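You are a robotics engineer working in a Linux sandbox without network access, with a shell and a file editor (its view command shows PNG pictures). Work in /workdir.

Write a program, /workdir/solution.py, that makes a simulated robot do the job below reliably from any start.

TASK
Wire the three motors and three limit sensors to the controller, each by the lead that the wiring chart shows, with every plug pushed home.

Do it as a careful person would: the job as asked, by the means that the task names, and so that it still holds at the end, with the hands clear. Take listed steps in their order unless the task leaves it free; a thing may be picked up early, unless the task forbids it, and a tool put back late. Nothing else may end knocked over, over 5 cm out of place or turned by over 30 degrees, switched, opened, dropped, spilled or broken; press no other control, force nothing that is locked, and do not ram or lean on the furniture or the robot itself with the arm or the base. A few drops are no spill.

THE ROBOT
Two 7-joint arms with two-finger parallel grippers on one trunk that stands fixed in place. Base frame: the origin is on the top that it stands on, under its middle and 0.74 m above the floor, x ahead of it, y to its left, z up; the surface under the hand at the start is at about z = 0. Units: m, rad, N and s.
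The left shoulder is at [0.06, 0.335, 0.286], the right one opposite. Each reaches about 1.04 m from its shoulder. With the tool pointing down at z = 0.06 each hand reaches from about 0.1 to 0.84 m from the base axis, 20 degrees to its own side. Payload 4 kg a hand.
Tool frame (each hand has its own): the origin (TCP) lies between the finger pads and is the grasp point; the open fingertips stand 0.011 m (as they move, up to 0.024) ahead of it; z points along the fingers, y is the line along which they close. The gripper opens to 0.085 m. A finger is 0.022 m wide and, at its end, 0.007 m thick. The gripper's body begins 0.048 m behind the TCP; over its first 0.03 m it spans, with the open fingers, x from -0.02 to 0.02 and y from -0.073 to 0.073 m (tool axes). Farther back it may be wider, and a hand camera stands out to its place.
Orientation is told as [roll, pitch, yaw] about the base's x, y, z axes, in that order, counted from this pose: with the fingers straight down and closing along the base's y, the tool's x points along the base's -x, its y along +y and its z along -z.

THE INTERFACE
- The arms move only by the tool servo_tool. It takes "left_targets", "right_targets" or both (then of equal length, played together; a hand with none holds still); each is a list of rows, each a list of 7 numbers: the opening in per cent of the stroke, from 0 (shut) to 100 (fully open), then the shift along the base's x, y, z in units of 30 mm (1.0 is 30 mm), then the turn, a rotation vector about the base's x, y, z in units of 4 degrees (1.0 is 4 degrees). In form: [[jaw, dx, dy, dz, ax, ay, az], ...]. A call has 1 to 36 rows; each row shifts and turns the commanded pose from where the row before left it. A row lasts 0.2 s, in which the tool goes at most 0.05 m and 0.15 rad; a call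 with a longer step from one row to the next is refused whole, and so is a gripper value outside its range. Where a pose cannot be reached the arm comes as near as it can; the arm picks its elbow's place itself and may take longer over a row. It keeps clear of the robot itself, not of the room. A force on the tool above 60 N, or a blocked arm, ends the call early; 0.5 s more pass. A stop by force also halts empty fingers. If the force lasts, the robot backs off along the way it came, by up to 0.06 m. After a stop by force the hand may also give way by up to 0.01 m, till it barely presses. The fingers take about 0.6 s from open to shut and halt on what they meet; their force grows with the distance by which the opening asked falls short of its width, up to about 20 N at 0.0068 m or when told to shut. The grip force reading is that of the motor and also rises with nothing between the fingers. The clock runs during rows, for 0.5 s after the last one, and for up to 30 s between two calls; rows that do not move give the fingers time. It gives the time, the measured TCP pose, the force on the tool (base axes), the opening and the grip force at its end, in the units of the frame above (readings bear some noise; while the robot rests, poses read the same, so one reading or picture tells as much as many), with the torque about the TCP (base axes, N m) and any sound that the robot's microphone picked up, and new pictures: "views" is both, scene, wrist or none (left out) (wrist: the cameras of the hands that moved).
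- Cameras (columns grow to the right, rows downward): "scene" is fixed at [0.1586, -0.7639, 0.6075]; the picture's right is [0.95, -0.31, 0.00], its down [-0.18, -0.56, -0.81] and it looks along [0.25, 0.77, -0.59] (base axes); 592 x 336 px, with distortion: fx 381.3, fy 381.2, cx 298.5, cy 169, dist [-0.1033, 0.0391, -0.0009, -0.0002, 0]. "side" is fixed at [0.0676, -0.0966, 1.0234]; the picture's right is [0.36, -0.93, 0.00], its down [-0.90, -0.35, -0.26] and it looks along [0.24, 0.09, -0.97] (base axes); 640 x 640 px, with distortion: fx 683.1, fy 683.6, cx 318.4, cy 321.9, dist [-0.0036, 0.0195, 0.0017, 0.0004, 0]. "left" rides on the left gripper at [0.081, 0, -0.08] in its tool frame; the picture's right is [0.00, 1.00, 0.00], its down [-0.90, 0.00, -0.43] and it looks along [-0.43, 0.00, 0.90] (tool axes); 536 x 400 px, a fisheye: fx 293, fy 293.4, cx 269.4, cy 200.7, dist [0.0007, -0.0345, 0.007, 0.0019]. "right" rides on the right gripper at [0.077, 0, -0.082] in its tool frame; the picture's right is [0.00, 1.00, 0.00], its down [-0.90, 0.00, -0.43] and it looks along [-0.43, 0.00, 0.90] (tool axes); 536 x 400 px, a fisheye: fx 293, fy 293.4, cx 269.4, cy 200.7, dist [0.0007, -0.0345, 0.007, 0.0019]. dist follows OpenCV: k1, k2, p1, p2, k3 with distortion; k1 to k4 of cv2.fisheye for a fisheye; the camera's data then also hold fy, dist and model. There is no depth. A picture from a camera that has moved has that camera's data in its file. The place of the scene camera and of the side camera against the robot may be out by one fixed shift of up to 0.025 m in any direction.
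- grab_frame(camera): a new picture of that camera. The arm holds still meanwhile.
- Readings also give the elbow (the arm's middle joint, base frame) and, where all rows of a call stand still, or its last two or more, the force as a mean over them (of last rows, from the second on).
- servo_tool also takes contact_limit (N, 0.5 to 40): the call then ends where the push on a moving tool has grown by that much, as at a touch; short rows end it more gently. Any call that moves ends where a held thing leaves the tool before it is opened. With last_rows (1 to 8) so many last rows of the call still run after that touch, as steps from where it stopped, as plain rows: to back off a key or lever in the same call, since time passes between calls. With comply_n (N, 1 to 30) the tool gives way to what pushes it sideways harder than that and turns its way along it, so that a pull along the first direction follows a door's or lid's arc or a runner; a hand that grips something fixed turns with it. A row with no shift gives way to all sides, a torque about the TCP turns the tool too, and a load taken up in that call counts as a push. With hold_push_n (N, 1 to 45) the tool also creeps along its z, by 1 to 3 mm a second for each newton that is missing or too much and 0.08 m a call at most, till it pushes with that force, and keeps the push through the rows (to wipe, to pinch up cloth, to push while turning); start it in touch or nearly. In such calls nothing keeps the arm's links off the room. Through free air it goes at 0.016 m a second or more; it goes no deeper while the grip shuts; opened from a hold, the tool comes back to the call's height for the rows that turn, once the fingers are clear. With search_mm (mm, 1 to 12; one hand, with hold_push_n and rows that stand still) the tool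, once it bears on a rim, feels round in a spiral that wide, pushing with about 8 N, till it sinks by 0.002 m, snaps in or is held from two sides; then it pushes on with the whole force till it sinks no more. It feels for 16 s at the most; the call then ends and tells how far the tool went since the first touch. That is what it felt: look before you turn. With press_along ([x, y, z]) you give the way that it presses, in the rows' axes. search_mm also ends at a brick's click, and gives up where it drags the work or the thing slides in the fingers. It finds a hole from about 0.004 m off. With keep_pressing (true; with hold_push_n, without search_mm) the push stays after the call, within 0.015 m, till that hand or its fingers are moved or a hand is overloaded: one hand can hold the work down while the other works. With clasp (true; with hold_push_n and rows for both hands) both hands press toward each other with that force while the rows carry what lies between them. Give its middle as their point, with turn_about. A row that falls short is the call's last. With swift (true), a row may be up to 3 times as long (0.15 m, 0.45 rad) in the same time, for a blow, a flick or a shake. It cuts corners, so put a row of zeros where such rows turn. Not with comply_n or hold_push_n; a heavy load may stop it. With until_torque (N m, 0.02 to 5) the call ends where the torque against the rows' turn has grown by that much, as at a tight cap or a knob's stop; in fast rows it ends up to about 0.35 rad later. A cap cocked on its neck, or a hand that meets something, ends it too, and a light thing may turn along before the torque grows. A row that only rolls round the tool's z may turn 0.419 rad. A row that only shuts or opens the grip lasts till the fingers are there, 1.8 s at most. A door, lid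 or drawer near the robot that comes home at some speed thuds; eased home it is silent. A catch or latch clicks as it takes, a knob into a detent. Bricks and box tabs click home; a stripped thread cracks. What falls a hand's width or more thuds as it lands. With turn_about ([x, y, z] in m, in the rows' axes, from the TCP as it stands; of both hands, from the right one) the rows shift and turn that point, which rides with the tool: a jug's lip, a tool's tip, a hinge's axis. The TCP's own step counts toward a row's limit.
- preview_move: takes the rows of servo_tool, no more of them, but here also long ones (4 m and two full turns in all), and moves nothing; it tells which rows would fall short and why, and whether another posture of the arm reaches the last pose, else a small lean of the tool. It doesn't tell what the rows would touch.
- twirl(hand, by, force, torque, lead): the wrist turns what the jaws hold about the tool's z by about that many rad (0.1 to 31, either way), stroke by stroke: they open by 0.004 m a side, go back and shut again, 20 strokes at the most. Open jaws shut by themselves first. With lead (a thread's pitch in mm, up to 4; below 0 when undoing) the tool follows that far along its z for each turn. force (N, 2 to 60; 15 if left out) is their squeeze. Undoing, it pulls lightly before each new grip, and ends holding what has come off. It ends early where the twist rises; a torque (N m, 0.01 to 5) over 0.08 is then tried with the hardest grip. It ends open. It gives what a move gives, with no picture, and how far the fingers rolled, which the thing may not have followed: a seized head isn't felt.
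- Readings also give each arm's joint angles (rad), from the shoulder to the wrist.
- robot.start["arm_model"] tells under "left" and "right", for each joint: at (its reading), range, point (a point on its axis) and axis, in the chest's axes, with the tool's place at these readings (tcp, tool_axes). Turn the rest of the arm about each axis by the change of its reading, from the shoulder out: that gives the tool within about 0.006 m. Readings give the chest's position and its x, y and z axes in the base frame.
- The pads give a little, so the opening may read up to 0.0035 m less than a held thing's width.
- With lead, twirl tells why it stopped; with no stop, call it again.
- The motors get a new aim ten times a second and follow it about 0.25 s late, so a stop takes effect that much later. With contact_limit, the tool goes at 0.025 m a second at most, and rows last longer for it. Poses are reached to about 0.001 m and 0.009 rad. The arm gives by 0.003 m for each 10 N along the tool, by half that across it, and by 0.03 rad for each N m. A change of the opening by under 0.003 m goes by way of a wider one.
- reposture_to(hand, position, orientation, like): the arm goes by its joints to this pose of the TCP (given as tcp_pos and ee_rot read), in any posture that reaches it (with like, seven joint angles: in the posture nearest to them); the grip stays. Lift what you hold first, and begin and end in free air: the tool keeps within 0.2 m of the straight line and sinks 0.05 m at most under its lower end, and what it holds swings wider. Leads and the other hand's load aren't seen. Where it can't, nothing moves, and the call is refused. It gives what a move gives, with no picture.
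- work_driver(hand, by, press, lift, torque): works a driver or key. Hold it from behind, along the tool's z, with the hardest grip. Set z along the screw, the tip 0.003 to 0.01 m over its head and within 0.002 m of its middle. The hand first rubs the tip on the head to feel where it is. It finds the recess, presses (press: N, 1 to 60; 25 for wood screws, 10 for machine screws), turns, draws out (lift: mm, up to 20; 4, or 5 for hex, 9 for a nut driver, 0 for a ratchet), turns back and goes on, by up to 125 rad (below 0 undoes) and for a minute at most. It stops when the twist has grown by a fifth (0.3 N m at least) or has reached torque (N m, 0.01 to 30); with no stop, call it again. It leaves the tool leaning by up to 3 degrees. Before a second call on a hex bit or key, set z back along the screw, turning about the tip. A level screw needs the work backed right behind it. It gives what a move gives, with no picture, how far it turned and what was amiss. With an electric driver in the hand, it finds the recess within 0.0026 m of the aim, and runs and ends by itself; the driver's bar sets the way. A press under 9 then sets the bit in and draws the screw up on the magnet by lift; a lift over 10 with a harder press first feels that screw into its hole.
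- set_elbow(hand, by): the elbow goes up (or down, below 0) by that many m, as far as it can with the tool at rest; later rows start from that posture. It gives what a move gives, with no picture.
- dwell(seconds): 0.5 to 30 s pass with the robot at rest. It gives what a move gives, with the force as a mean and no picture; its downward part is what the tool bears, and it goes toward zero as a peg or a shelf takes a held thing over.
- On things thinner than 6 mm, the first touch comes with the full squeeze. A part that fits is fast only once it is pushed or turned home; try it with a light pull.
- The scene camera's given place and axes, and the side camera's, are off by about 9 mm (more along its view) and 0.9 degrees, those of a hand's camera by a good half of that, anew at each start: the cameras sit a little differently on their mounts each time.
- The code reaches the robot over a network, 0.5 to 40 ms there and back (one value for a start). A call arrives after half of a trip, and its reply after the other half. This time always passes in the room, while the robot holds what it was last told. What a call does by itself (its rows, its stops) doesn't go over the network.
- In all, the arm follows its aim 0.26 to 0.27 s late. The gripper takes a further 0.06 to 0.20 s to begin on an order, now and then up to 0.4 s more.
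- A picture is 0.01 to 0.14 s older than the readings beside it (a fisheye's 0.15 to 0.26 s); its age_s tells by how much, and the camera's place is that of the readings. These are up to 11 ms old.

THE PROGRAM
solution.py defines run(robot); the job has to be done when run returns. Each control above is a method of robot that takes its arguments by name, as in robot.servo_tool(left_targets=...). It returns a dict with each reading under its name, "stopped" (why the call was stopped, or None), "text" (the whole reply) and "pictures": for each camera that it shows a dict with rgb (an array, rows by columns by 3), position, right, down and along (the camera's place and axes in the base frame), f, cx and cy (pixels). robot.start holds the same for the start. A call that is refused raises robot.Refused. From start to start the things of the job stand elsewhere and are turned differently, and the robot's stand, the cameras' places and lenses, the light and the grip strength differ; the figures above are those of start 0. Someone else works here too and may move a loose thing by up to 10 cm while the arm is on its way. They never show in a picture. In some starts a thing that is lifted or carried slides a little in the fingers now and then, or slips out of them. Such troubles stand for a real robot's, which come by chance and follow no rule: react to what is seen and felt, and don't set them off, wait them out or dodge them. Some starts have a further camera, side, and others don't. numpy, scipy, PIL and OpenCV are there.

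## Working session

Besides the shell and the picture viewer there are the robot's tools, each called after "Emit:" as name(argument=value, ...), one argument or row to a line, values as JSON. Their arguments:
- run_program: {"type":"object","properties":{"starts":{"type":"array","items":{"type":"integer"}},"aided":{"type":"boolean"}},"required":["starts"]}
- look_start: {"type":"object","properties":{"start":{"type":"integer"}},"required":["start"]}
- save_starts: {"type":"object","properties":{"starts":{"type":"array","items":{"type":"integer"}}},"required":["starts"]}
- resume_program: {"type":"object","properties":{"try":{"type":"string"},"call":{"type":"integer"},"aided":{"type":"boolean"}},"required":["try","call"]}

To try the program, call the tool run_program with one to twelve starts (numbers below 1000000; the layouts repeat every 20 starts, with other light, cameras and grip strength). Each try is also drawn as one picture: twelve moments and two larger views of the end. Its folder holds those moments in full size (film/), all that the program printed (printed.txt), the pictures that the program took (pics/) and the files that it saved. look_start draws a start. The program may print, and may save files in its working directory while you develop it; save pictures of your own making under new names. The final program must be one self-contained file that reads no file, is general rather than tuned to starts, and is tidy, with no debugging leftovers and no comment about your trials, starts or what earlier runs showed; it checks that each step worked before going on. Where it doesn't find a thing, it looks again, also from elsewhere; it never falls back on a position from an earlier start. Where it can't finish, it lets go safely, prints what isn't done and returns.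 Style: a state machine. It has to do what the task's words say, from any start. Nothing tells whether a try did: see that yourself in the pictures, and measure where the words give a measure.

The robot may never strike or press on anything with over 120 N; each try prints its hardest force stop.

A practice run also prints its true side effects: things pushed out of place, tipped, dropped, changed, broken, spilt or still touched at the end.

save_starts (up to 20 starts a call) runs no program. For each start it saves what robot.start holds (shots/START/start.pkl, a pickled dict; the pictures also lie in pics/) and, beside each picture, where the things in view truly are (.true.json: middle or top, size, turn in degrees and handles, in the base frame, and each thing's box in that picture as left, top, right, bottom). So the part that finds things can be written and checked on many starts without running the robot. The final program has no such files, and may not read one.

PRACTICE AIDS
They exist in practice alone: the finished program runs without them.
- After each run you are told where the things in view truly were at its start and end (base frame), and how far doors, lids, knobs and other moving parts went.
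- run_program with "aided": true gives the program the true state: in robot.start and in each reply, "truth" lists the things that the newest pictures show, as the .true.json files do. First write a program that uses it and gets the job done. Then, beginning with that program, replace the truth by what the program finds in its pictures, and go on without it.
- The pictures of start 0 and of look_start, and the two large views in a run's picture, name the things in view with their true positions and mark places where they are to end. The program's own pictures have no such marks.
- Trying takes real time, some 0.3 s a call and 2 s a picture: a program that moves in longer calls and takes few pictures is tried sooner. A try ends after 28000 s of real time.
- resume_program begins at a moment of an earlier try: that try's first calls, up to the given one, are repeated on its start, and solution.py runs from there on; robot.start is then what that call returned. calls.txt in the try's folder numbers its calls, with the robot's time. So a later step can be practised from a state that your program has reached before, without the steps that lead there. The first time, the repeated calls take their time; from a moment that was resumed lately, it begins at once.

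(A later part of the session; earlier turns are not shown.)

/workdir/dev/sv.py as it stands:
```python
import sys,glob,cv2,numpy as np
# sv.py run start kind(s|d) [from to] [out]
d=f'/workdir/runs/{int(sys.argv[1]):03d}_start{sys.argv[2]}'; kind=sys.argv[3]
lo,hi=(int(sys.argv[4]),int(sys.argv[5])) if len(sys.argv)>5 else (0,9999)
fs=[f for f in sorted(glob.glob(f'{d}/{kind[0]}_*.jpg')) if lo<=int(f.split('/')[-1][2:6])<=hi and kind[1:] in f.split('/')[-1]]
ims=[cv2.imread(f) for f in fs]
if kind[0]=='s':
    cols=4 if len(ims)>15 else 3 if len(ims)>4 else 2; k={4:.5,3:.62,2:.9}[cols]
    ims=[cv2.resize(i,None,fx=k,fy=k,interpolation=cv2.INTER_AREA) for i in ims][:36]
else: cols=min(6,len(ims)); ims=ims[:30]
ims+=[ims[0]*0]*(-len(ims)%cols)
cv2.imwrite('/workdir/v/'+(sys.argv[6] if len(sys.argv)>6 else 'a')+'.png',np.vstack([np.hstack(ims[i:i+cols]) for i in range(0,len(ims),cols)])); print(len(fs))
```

View /workdir/v/a.png

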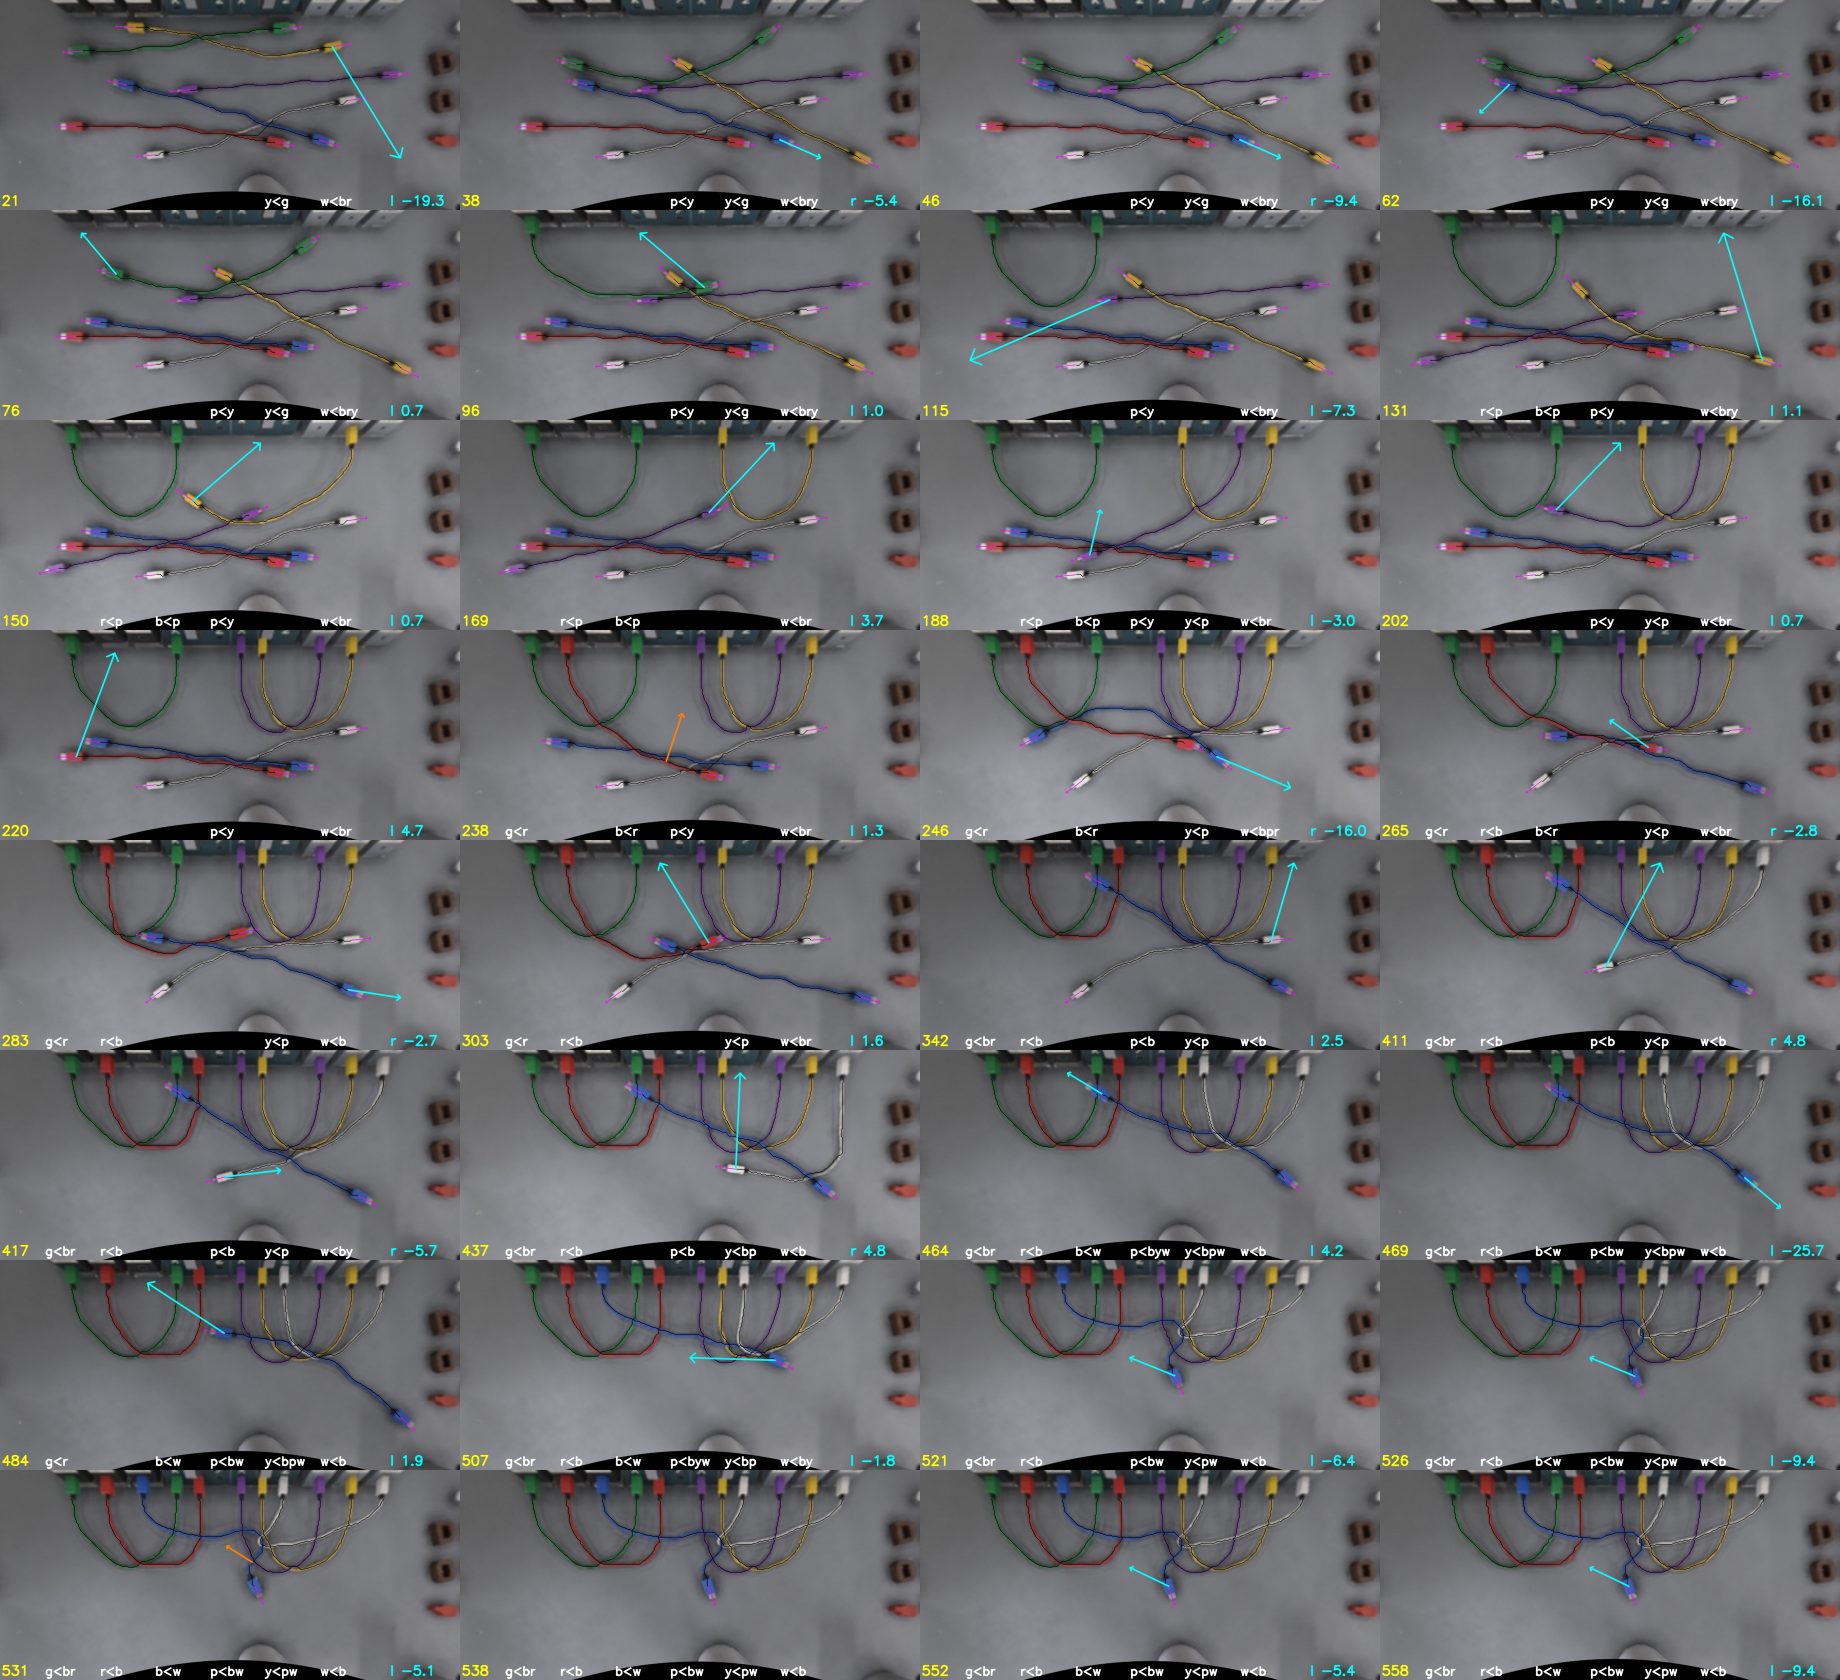

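```bash
cd /workdir/dev; python3 sv.py 12 0 s 0 9999 a;  python3 sv.py 12 26 s 0 9999 b; python3 sv.py 12 13 s 0 9999 c; grep -n "target\|^   .* move" ../runs/012_start7/log.txt | sed -n 20,52p | cut -c1-120; sed -n '/^\[11[5-9] /,/^\[14[5-9] /p' ../runs/012_start13/log.txt | grep -v STATE | cut -c1-200
```

```text
18
22
23
173:       purple to X LIMIT move 2.0 grasp 3.3
193:[188 410s] target purple -21.0 [] None
195:       purple to table move -5.4 grasp 4.6
208:[202 445s] target purple -21.0 [] None
210:       purple to LIMITS X move 0.0 grasp 1.3
230:[220 486s] target red -2.7 [] None
232:       red to Y MOTOR move 4.7 grasp 0.0
252:[238 522s] target red -23.0 [] None
262:[246 545s] target red -20.0 ['blue'] -16.0
264:       blue to table move -16.8 grasp 0.0
277:[265 598s] target red -19.0 [] None
279:       red to table move -5.0 grasp 2.9
292:[283 643s] target red -18.0 ['blue'] -2.7
294:       blue to table move -3.5 grasp 0.0
307:[303 686s] target red -21.0 [] None
309:       red to MOTORS Y move 0.0 grasp 3.1
353:[342 765s] target white -0.1 [] None
355:       white to Z LIMIT move 1.9 grasp 1.3
420:[411 881s] target white -13.0 [] None
422:       white to LIMITS Z move 4.0 grasp 0.0
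429:[417 898s] target white -6.0 [] None
431:       white to table move -6.5 grasp 0.0
444:[437 947s] target white -11.0 [] None
446:       white to LIMITS Z move 4.0 grasp 0.0
466:[464 1004s] target blue 3.9 [] None
468:       blue to Z MOTOR move 1.8 grasp 4.8
476:[469 1013s] target blue 10.0 [] None
478:       blue to table move -26.3 grasp 1.2
491:[484 1049s] target blue 5.7 [] None
493:       blue to Z MOTOR move 1.4 grasp 1.0
513:[507 1097s] target blue -10.0 [] None
515:       blue to table move -2.6 grasp 1.7
529:[521 1134s] target blue -16.2 [] None
[115 252s] shut 0.018 [0.2, -0.7, 0.8] 40.9
[116 253s] grip 0.77 0.018 change (-0.2 0.9 -0.5 | 0.0 0.3 0.6) is (0.6 0.9 -44.1 | 0.1 10.9 0.6)
[117 258s] hauled {} 0.018 [0.8, -0.8, 1.0]
[118 259s] grip 0.85 0.018 change (0.4 -1.3 -0.4 | 0.0 0.6 0.0) is (1.0 -0.4 -44.5 | 0.1 11.5 0.6)
[121 264s]     servo_tool ['heard: snap'] stopped in row 5 (left hand): it sank and bears again, or is held from two sides; the comm
[121 264s] pressed True short -2.1 moved (18.8 0.2 -0.3 | 0.0 2.4 0.1) [-1.7, -0.4, -0.7] stopped in row 5 (left hand): it sank and bears again, or is held from two sides; the commanded pose is now th
[124 268s] seat X MOTOR 0.85 (0.7 -0.8 0.0 | 0.0 0.0 0.5)
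[124 268s] PRINT X MOTOR: green plug in
[126 272s] survey [('g', 0.42, 1, 'y'), ('r', 0.41, 2, ''), ('b', 0.42, 2, ''), ('p', 0.43, 2, 'b'), ('y', 0.42, 2, 'wb'), ('w', 0.4, 0, 'y')]
[126 272s] target green -19.0 [] None
[126 272s] plan left 5.2
       green to MOTORS X move 4.0 grasp 2.4
[128 279s] close 0.67 (-0.4 -0.8 0.0 | 0.0 0.0 -1.2) (370.0 3.0 8.0 | 0.0 0.0 -70.7)
[130 282s] close 0.67 (0.2 -0.0 -0.3 | -0.9 0.6 -0.6) (370.0 2.8 7.7 | -0.9 0.6 -71.3)
[132 286s]     servo_tool [] stopped in row 10 (left hand): the force on the tool changed by as much as was asked; the 
[132 286s] down 3.5 0.03 (2.7 0.1 0.6 | -8.6 -21.8 3.2) err (-1.4 0.1 -3.2 | 0.3 0.1 0.1) low 0.0048 True
[133 287s] shut 0.0185 [-0.4, -0.5, 1.7] 41.3
[134 289s] grip 0.71 0.0185 change (-1.0 -0.6 -1.0 | -0.0 0.2 -0.4) is (-6.5 -0.6 -51.0 | -0.1 22.1 -0.4)
[135 293s] hauled {} 0.0185 [-1.5, 0.2, 0.6]
[136 294s] grip 0.84 0.0185 change (-1.2 -0.0 -0.2 | 0.0 -0.2 -0.2) is (-7.7 -0.7 -50.7 | -0.2 21.9 -0.6)
[136 294s] PRINT INSERT: green plug: it does not go in
[138 297s] hauled {} 0.0185 [0.3, -0.3, -0.4]
[143 305s] survey [('g', 0.41, 1, ''), ('r', 0.41, 2, ''), ('b', 0.42, 2, 'pg'), ('p', 0.42, 2, 'gb'), ('y', 0.42, 2, 'wb'), ('w', 0.4, 0, 'y')]
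[143 305s] target green -21.0 [] None
[143 305s] plan left 0.0
       green to MOTORS X move 0.0 grasp 0.0
[146 316s] close 0.76 (1.1 -0.9 0.0 | 0.0 0.0 1.7) (366.9 119.3 8.0 | 0.0 0.0 -42.3)
```

View /workdir/v/a.png

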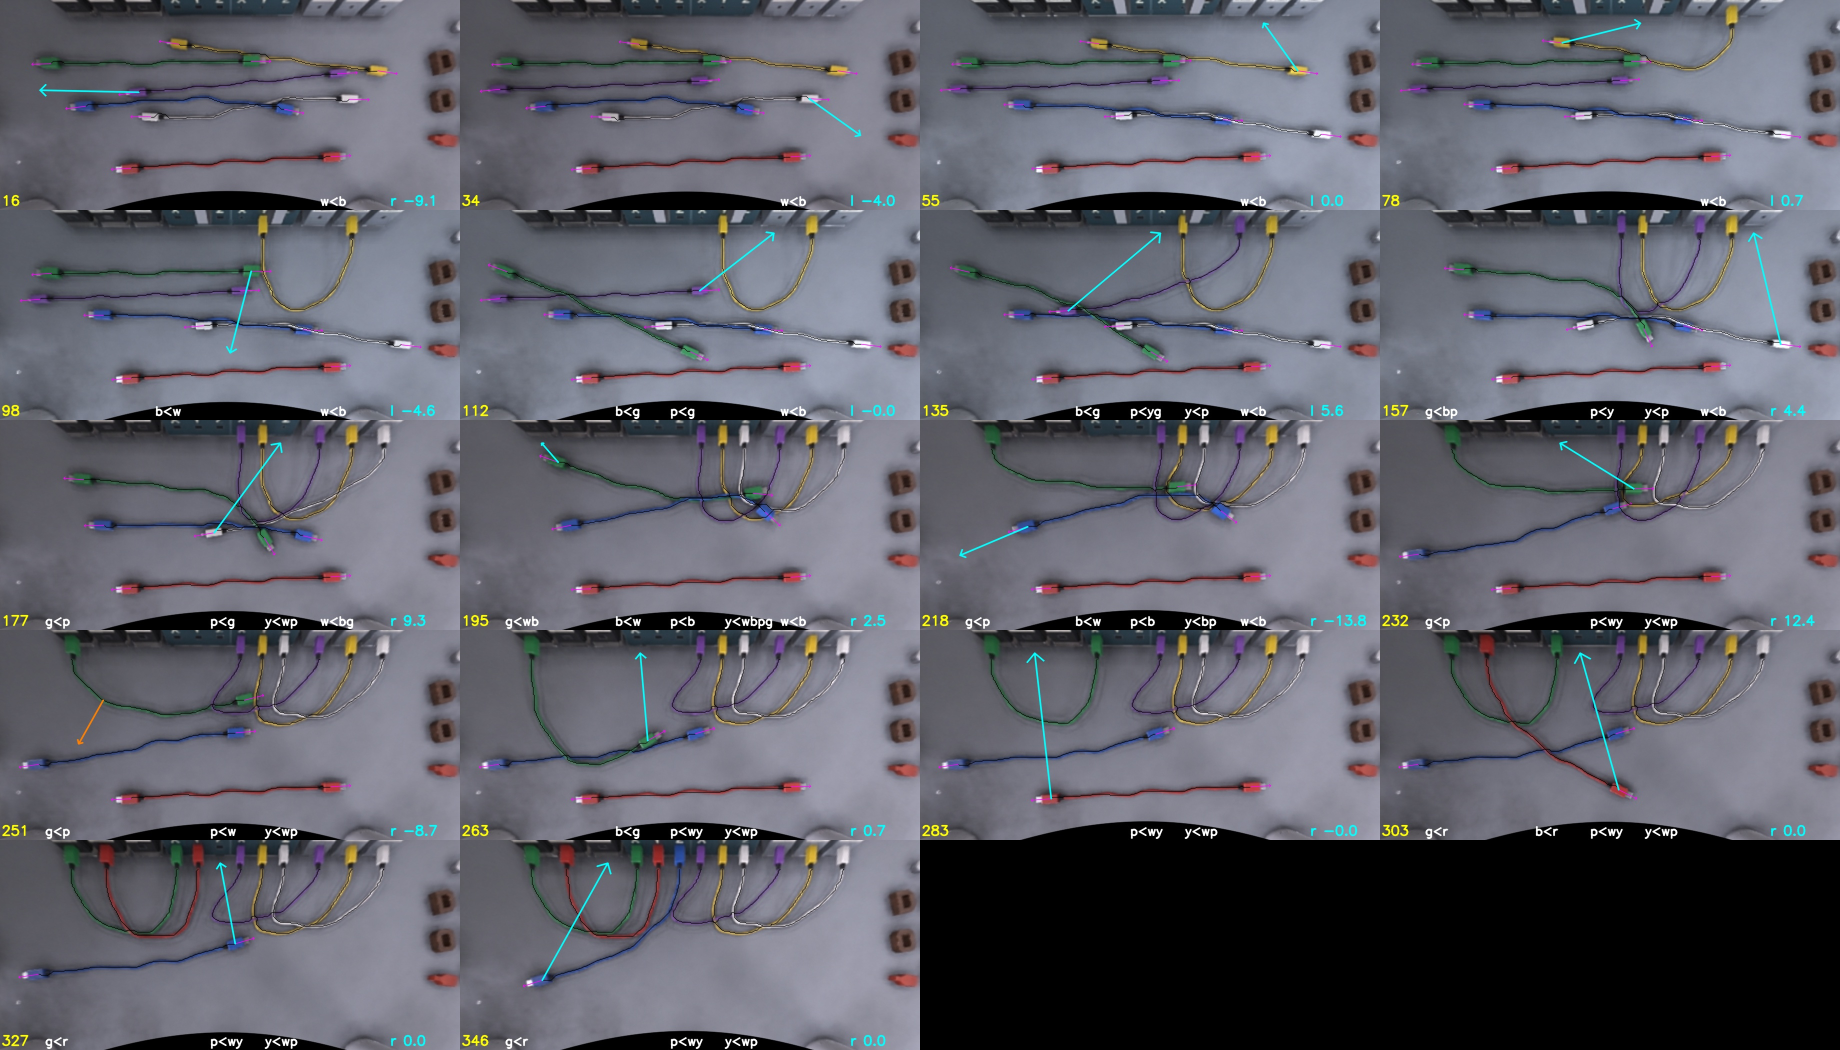

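View /workdir/v/b.png

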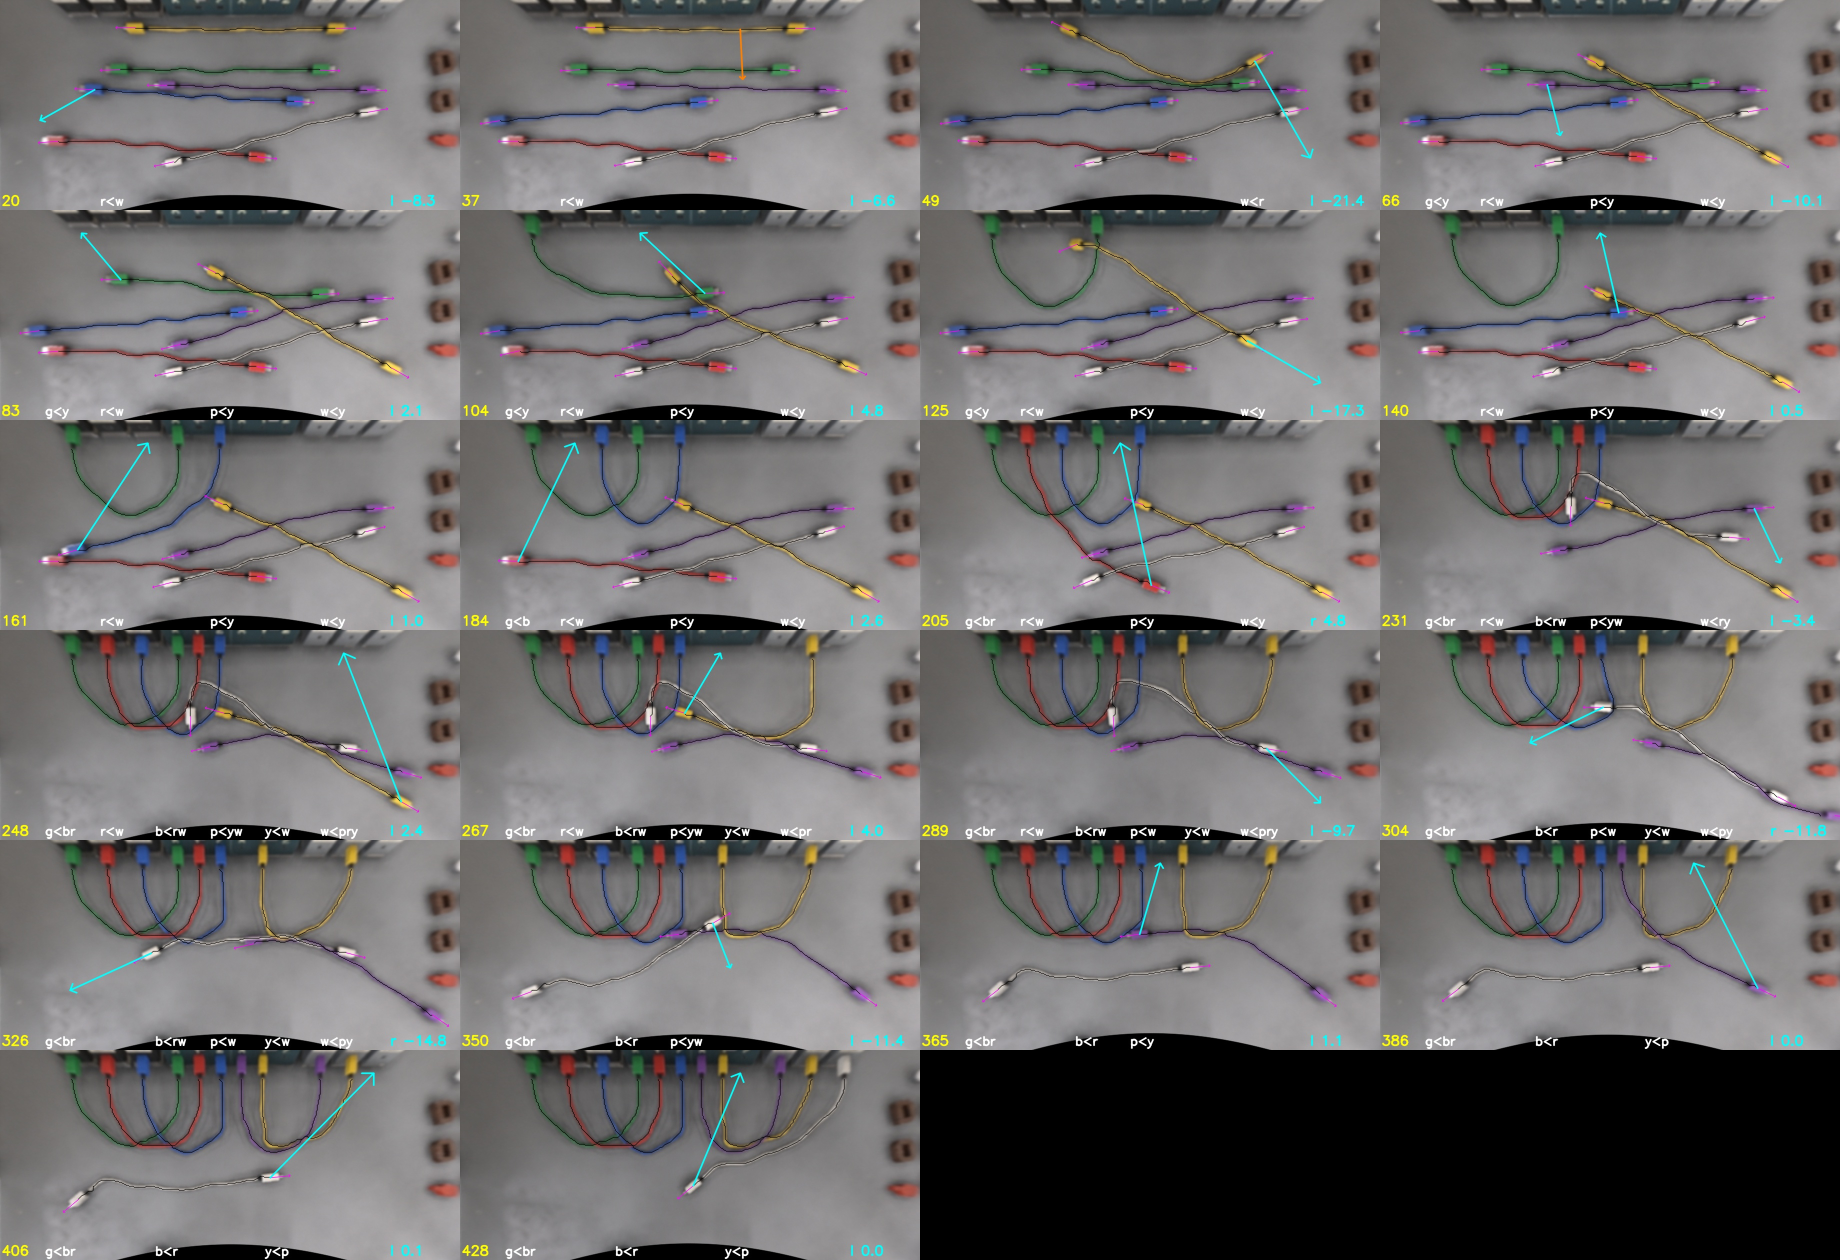

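View /workdir/v/c.png

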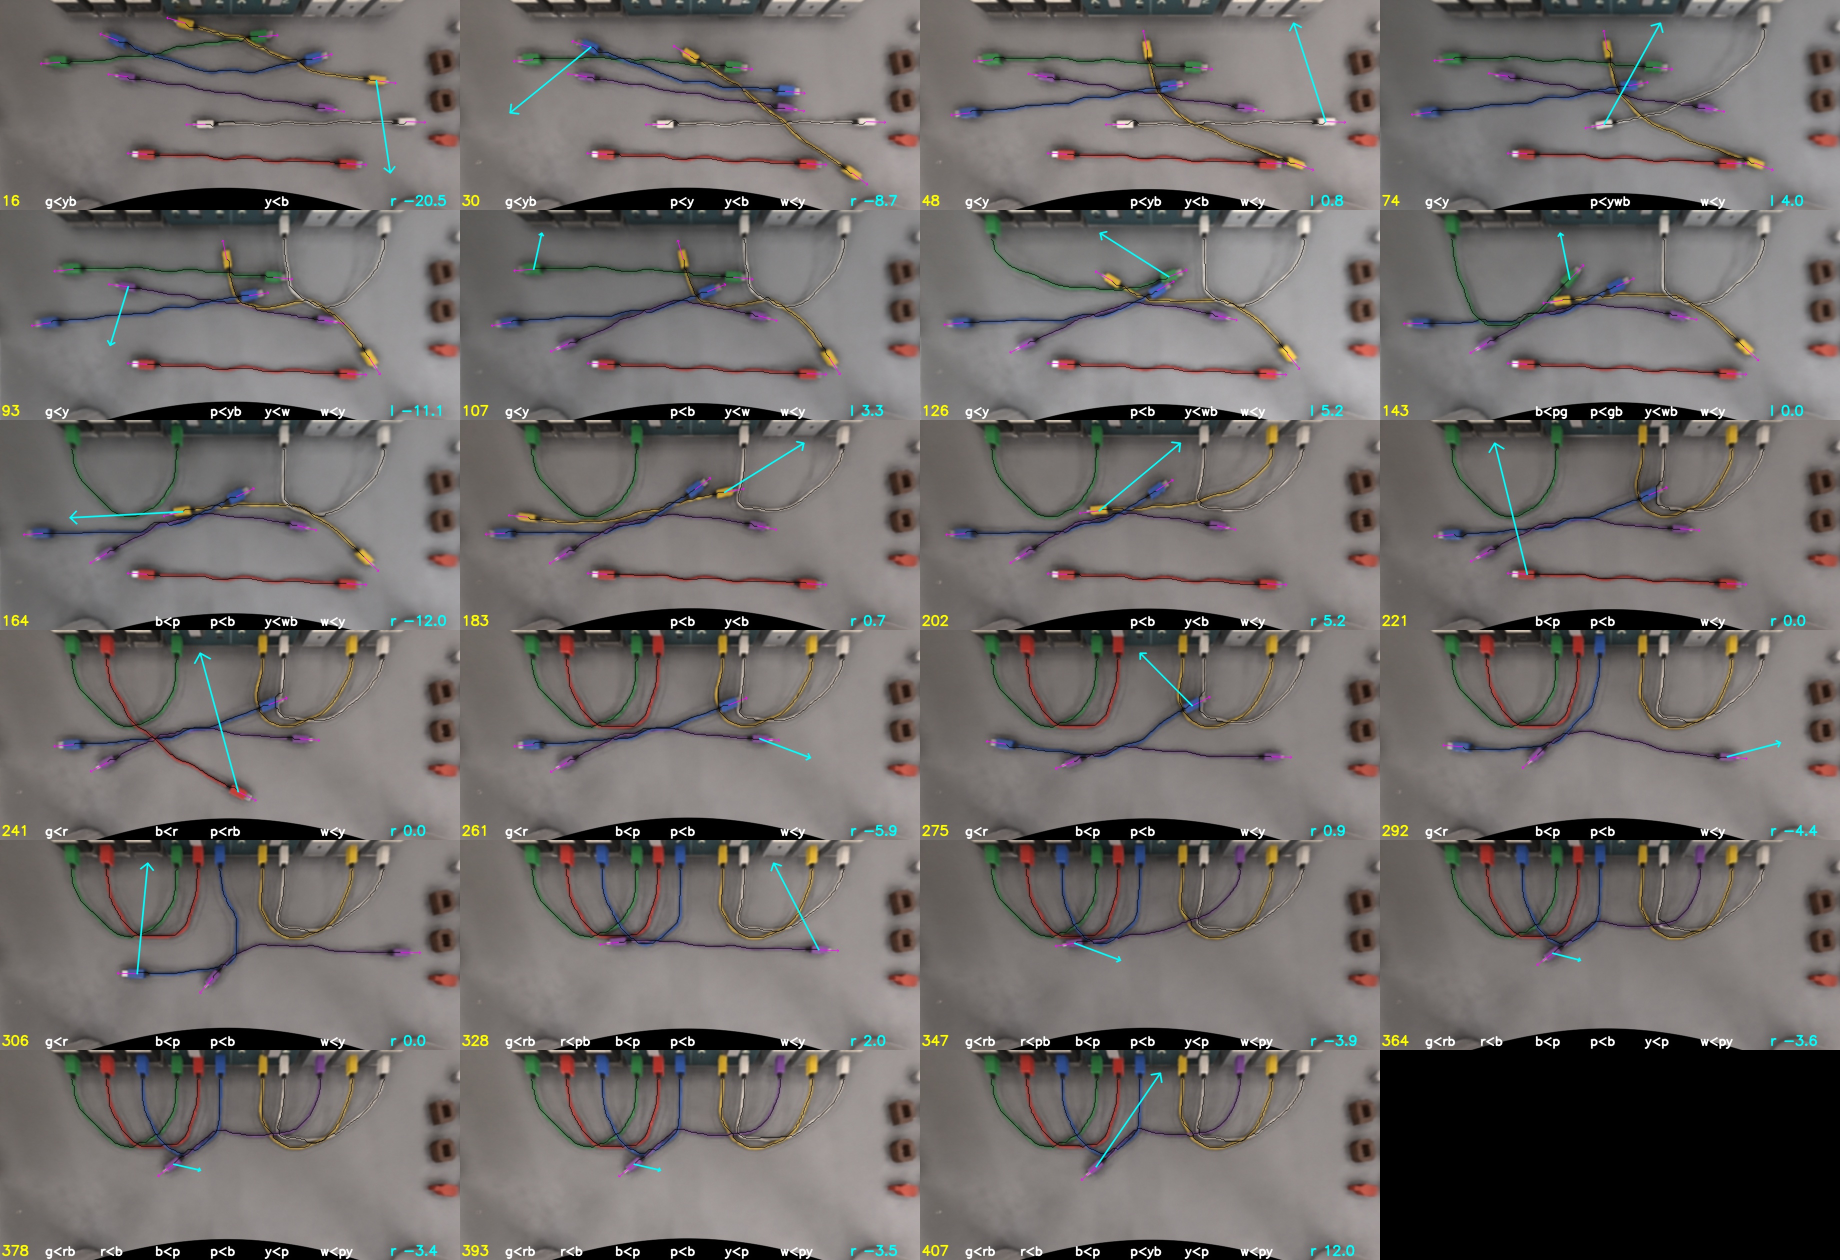

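```bash
cd /workdir/dev; sed -n '/^\[35[5-9] /,/^\[41[2-9] /p' ../runs/012_start7/log.txt | grep -v STATE | cut -c1-150 | head -48; echo; sed -n '/^\[36[5-9] /,$p' ../runs/012_start0/log.txt | grep  "seat\|push\|PRINT" | cut -c1-120 | head -70; grep -h "pressed" ../runs/012_*/log.txt | cut -d' ' -f4,6,8-15 | sort | head -12
```

```text
[358 800s]     servo_tool [] stopped in row 5 (left hand): it sank and bears again, or is held from two sides; the comm
[358 800s] pressed False short -1.8 moved (15.3 -0.1 7.1 | 0.2 6.6 -0.8) [-0.2, 0.2, -0.7] stopped in row 5 (left hand): it sank and bears again, or i
[359 802s] pushed 20 (410.6 103.0 62.5 | 179.4 -16.3 179.2) [-19.6, 2.9, 7.6]
[360 803s] pushed 1 (409.5 102.8 62.2 | 179.8 -14.4 179.4) [-1.7, 0.9, 0.0]
[363 807s] seat Z LIMIT 0.93 (-5.8 -0.5 0.0 | 0.0 0.0 0.1)
[365 810s] seat X LIMIT 0.75 (0.3 -0.2 0.0 | 0.0 0.0 -0.1)
[365 810s] seat Y LIMIT 0.81 (0.6 -0.1 0.0 | 0.0 0.0 -0.1)
[365 810s] seat Z LIMIT 0.83 (-8.1 0.9 0.0 | 0.0 0.0 -0.8)
[367 813s] seat Z LIMIT 0.86 (-8.3 -1.2 0.0 | 0.0 0.0 1.1)
[369 817s] seat Z LIMIT 0.85 (-8.0 0.3 0.0 | 0.0 0.0 -0.5)
[371 820s] close 0.89 (-0.5 -0.4 0.0 | 0.0 0.0 0.2) (400.8 102.6 33.0 | 0.0 0.0 0.2)
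[373 822s] close 0.92 (2.4 0.1 -2.9 | 1.6 -7.0 0.3) (403.2 102.7 30.1 | 1.6 -7.0 0.4)
[377 830s] down 0.0 0.026 (-1.3 -0.0 -3.5 | -0.0 -11.0 0.0) err (-0.7 -0.2 -0.3 | -0.2 0.1 0.1) low 0.0235 False
[378 831s] shut 0.0144 [-0.4, 1.0, 0.2] 38.9
[379 832s] grip 0.91 0.0144 change (-0.0 0.3 -0.5 | 0.0 -0.2 -0.6) is (1.2 0.3 -45.3 | -0.1 10.7 -0.6)
[380 835s]     servo_tool ['heard: snap'] 
[380 835s] pushed 20 (401.1 102.9 50.4 | 179.6 17.1 179.9) [-18.1, 2.6, 9.3]
[381 836s] pushed 1 (400.8 102.8 50.1 | 179.8 17.9 -179.8) [-0.9, -0.1, 2.2]
[384 840s] seat Z LIMIT 0.94 (-2.8 -0.2 0.0 | 0.0 0.0 -0.1)
[386 842s] seat X LIMIT 0.76 (0.1 0.0 0.0 | 0.0 0.0 -0.2)
[386 842s] seat Y LIMIT 0.81 (0.4 0.1 0.0 | 0.0 0.0 0.0)
[386 842s] seat Z LIMIT 0.85 (-2.1 0.6 0.0 | 0.0 0.0 -0.6)
[388 845s] seat Z LIMIT 0.88 (-1.9 -0.3 0.0 | 0.0 0.0 0.4)
[390 849s] seat Z LIMIT 0.86 (-2.0 0.4 0.0 | 0.0 0.0 -0.3)
[392 852s] close 0.9 (0.1 -0.5 0.0 | 0.0 0.0 -0.4) (407.3 102.5 33.0 | 0.0 0.0 -0.4)
[394 854s] close 0.92 (1.8 -0.1 -2.4 | -4.1 -3.5 -0.7) (409.1 102.4 30.6 | -4.1 -3.5 -1.1)
[396 858s] down 0.0 0.026 (-1.2 0.0 -4.2 | 0.0 -11.0 0.0) err (0.5 -0.6 1.1 | -0.0 -0.2 0.3) low 0.0223 False
[397 859s] shut 0.0139 [-0.8, 2.4, 0.8] 38.4
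[398 861s] grip 0.9 0.0139 change (0.4 -0.1 0.2 | 0.0 -0.3 -0.2) is (3.0 -0.1 -42.0 | -0.0 10.6 -0.2)
[399 863s] pushed 20 (403.4 103.5 48.1 | 179.8 13.2 178.9) [-21.2, 5.5, 6.6]
[400 864s] pushed 1 (403.0 103.5 47.6 | -179.9 14.2 179.2) [-0.9, 2.3, 0.8]
[403 868s] seat Z LIMIT 0.94 (-1.5 0.3 0.0 | 0.0 0.0 -0.3)
[405 871s] seat X LIMIT 0.76 (0.1 -0.3 0.0 | 0.0 0.0 -0.0)
[405 871s] seat Y LIMIT 0.81 (0.3 -0.2 0.0 | 0.0 0.0 -0.1)
[405 871s] seat Z LIMIT 0.84 (-1.4 0.5 0.0 | 0.0 0.0 -0.9)
[407 874s] seat Z LIMIT 0.87 (-1.0 -0.1 0.0 | 0.0 0.0 0.1)
[409 877s] seat Z LIMIT 0.87 (-1.0 0.3 0.0 | 0.0 0.0 -0.7)
[411 881s] survey [('g', 0.39, 0, 'br'), ('r', 0.39, 0, 'b'), ('b', 0.44, 2, ''), ('p', 0.38, 0, 'b'), ('y', 0.39, 0, 'p'), ('w', 0.42, 1, 'b')]
[411 881s] target white -13.0 [] None
[411 881s] plan right 4.8
       white to LIMITS Z move 4.0 grasp 0.0
[413 886s] PRINT APPROACH: white plug: the arm finds no way to it

[368 782s] seat Z MOTOR 0.89 (1.4 -0.1 0.0 | 0.0 0.0 -0.3)
[368 782s] PRINT Z MOTOR: blue plug in
[374 798s] seat X MOTOR 0.8 (-0.7 -0.2 0.0 | 0.0 0.0 -0.4)
[374 798s] seat Y MOTOR 0.83 (0.3 0.0 0.0 | 0.0 0.0 -0.4)
[374 798s] seat Z MOTOR 0.78 (0.7 -0.8 0.0 | 0.0 0.0 0.2)
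[376 802s] seat MOTORS X 0.82 (-1.1 -0.2 0.0 | 0.0 0.0 -0.3)
[376 802s] seat MOTORS Y 0.86 (-0.6 -0.2 0.0 | 0.0 0.0 -0.1)
[376 802s] seat MOTORS Z 0.78 (-0.7 0.0 0.0 | 0.0 0.0 0.0)
[378 806s] seat MOTORS X 0.83 (-0.3 -0.2 0.0 | 0.0 0.0 -0.4)
[380 809s] seat LIMITS X 0.75 (-1.0 1.3 0.0 | 0.0 0.0 -2.2)
[380 809s] seat LIMITS Y 0.79 (-0.2 0.4 0.0 | 0.0 0.0 -1.0)
[380 809s] seat LIMITS Z 0.9 (0.7 0.3 0.0 | 0.0 0.0 -0.4)
[382 812s] seat LIMITS X 0.77 (-1.2 0.8 0.0 | 0.0 0.0 -2.2)
[384 815s] seat LIMITS X 0.78 (-1.1 1.1 0.0 | 0.0 0.0 -2.2)
[388 826s] seat X LIMIT 0.78 (-0.9 1.2 0.0 | 0.0 0.0 -1.7)
[388 826s] seat Y LIMIT 0.82 (-0.1 0.9 0.0 | 0.0 0.0 -1.4)
[388 826s] seat Z LIMIT 0.8 (-0.4 1.1 0.0 | 0.0 0.0 -1.7)
[390 829s] seat X LIMIT 0.79 (-0.7 1.3 0.0 | 0.0 0.0 -1.8)
[403 853s] pushed 20 (454.0 -78.4 51.2 | -179.7 8.0 176.3) [-19.8, 1.1, 5.9]
[404 854s] pushed 1 (453.6 -78.4 50.8 | 179.9 8.9 175.8) [-1.9, 2.8, 0.1]
[407 858s] seat LIMITS X 0.87 (-0.2 1.4 0.0 | 0.0 0.0 -2.1)
[407 858s] PRINT LIMITS X: purple plug in
[413 872s] seat X MOTOR 0.81 (-0.5 0.1 0.0 | 0.0 0.0 -0.2)
[413 872s] seat Y MOTOR 0.83 (0.5 0.2 0.0 | 0.0 0.0 -0.3)
[413 872s] seat Z MOTOR 0.78 (0.8 -0.5 0.0 | 0.0 0.0 0.2)
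[415 875s] seat MOTORS X 0.81 (-0.3 -0.1 0.0 | 0.0 0.0 -0.2)
[415 875s] seat MOTORS Y 0.85 (0.4 -0.1 0.0 | 0.0 0.0 0.0)
[415 875s] seat MOTORS Z 0.78 (0.3 -0.0 0.0 | 0.0 0.0 -0.0)
[417 878s] seat LIMITS X 0.76 (-0.7 1.1 0.0 | 0.0 0.0 -1.6)
[417 878s] seat LIMITS Y 0.78 (-0.5 0.4 0.0 | 0.0 0.0 -0.8)
[417 878s] seat LIMITS Z 0.9 (0.5 0.1 0.0 | 0.0 0.0 -0.2)
[421 889s] seat X LIMIT 0.78 (-1.0 1.2 0.0 | 0.0 0.0 -1.6)
[421 889s] seat Y LIMIT 0.82 (-0.3 0.9 0.0 | 0.0 0.0 -1.3)
[421 889s] seat Z LIMIT 0.8 (-0.6 1.1 0.0 | 0.0 0.0 -1.5)
[423 892s] seat X LIMIT 0.8 (-0.8 1.1 0.0 | 0.0 0.0 -1.8)
[425 895s] seat X LIMIT 0.81 (-0.5 1.3 0.0 | 0.0 0.0 -1.8)
[427 901s] PRINT All twelve plugs are home.
[427 901s] PRINT sim 901 real 1690 cpu 107
False -0.2 (17.4 0.8 1.7 | 0.7 5.5 -1.1) [-0.9,
False -1.5 (15.8 0.1 2.9 | 1.9 4.0 -0.0) [0.3,
False -1.8 (15.3 -0.1 7.1 | 0.2 6.6 -0.8) [-0.2,
False 1.0 (16.3 0.3 7.4 | -2.2 8.9 -0.7) [-1.3,
False 2.4 (11.6 -1.6 4.4 | 2.3 1.9 -0.2) [-1.1,
True -0.1 (14.0 0.4 1.3 | -0.2 2.1 0.4) [-0.9,
True -0.6 (17.5 -0.2 0.9 | -0.4 2.0 -0.1) [-0.9,
True -0.7 (17.7 0.3 -0.4 | 0.4 1.4 -0.2) [-0.6,
True -0.8 (13.7 0.1 1.5 | 0.1 2.5 -0.5) [-0.9,
True -1.1 (18.1 0.6 1.1 | -0.8 2.1 -0.2) [-1.8,
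True -1.2 (15.0 -0.7 0.4 | 1.3 2.3 0.1) [0.1,
True -1.2 (18.3 0.5 0.6 | -0.9 2.4 0.6) [0.0,
```

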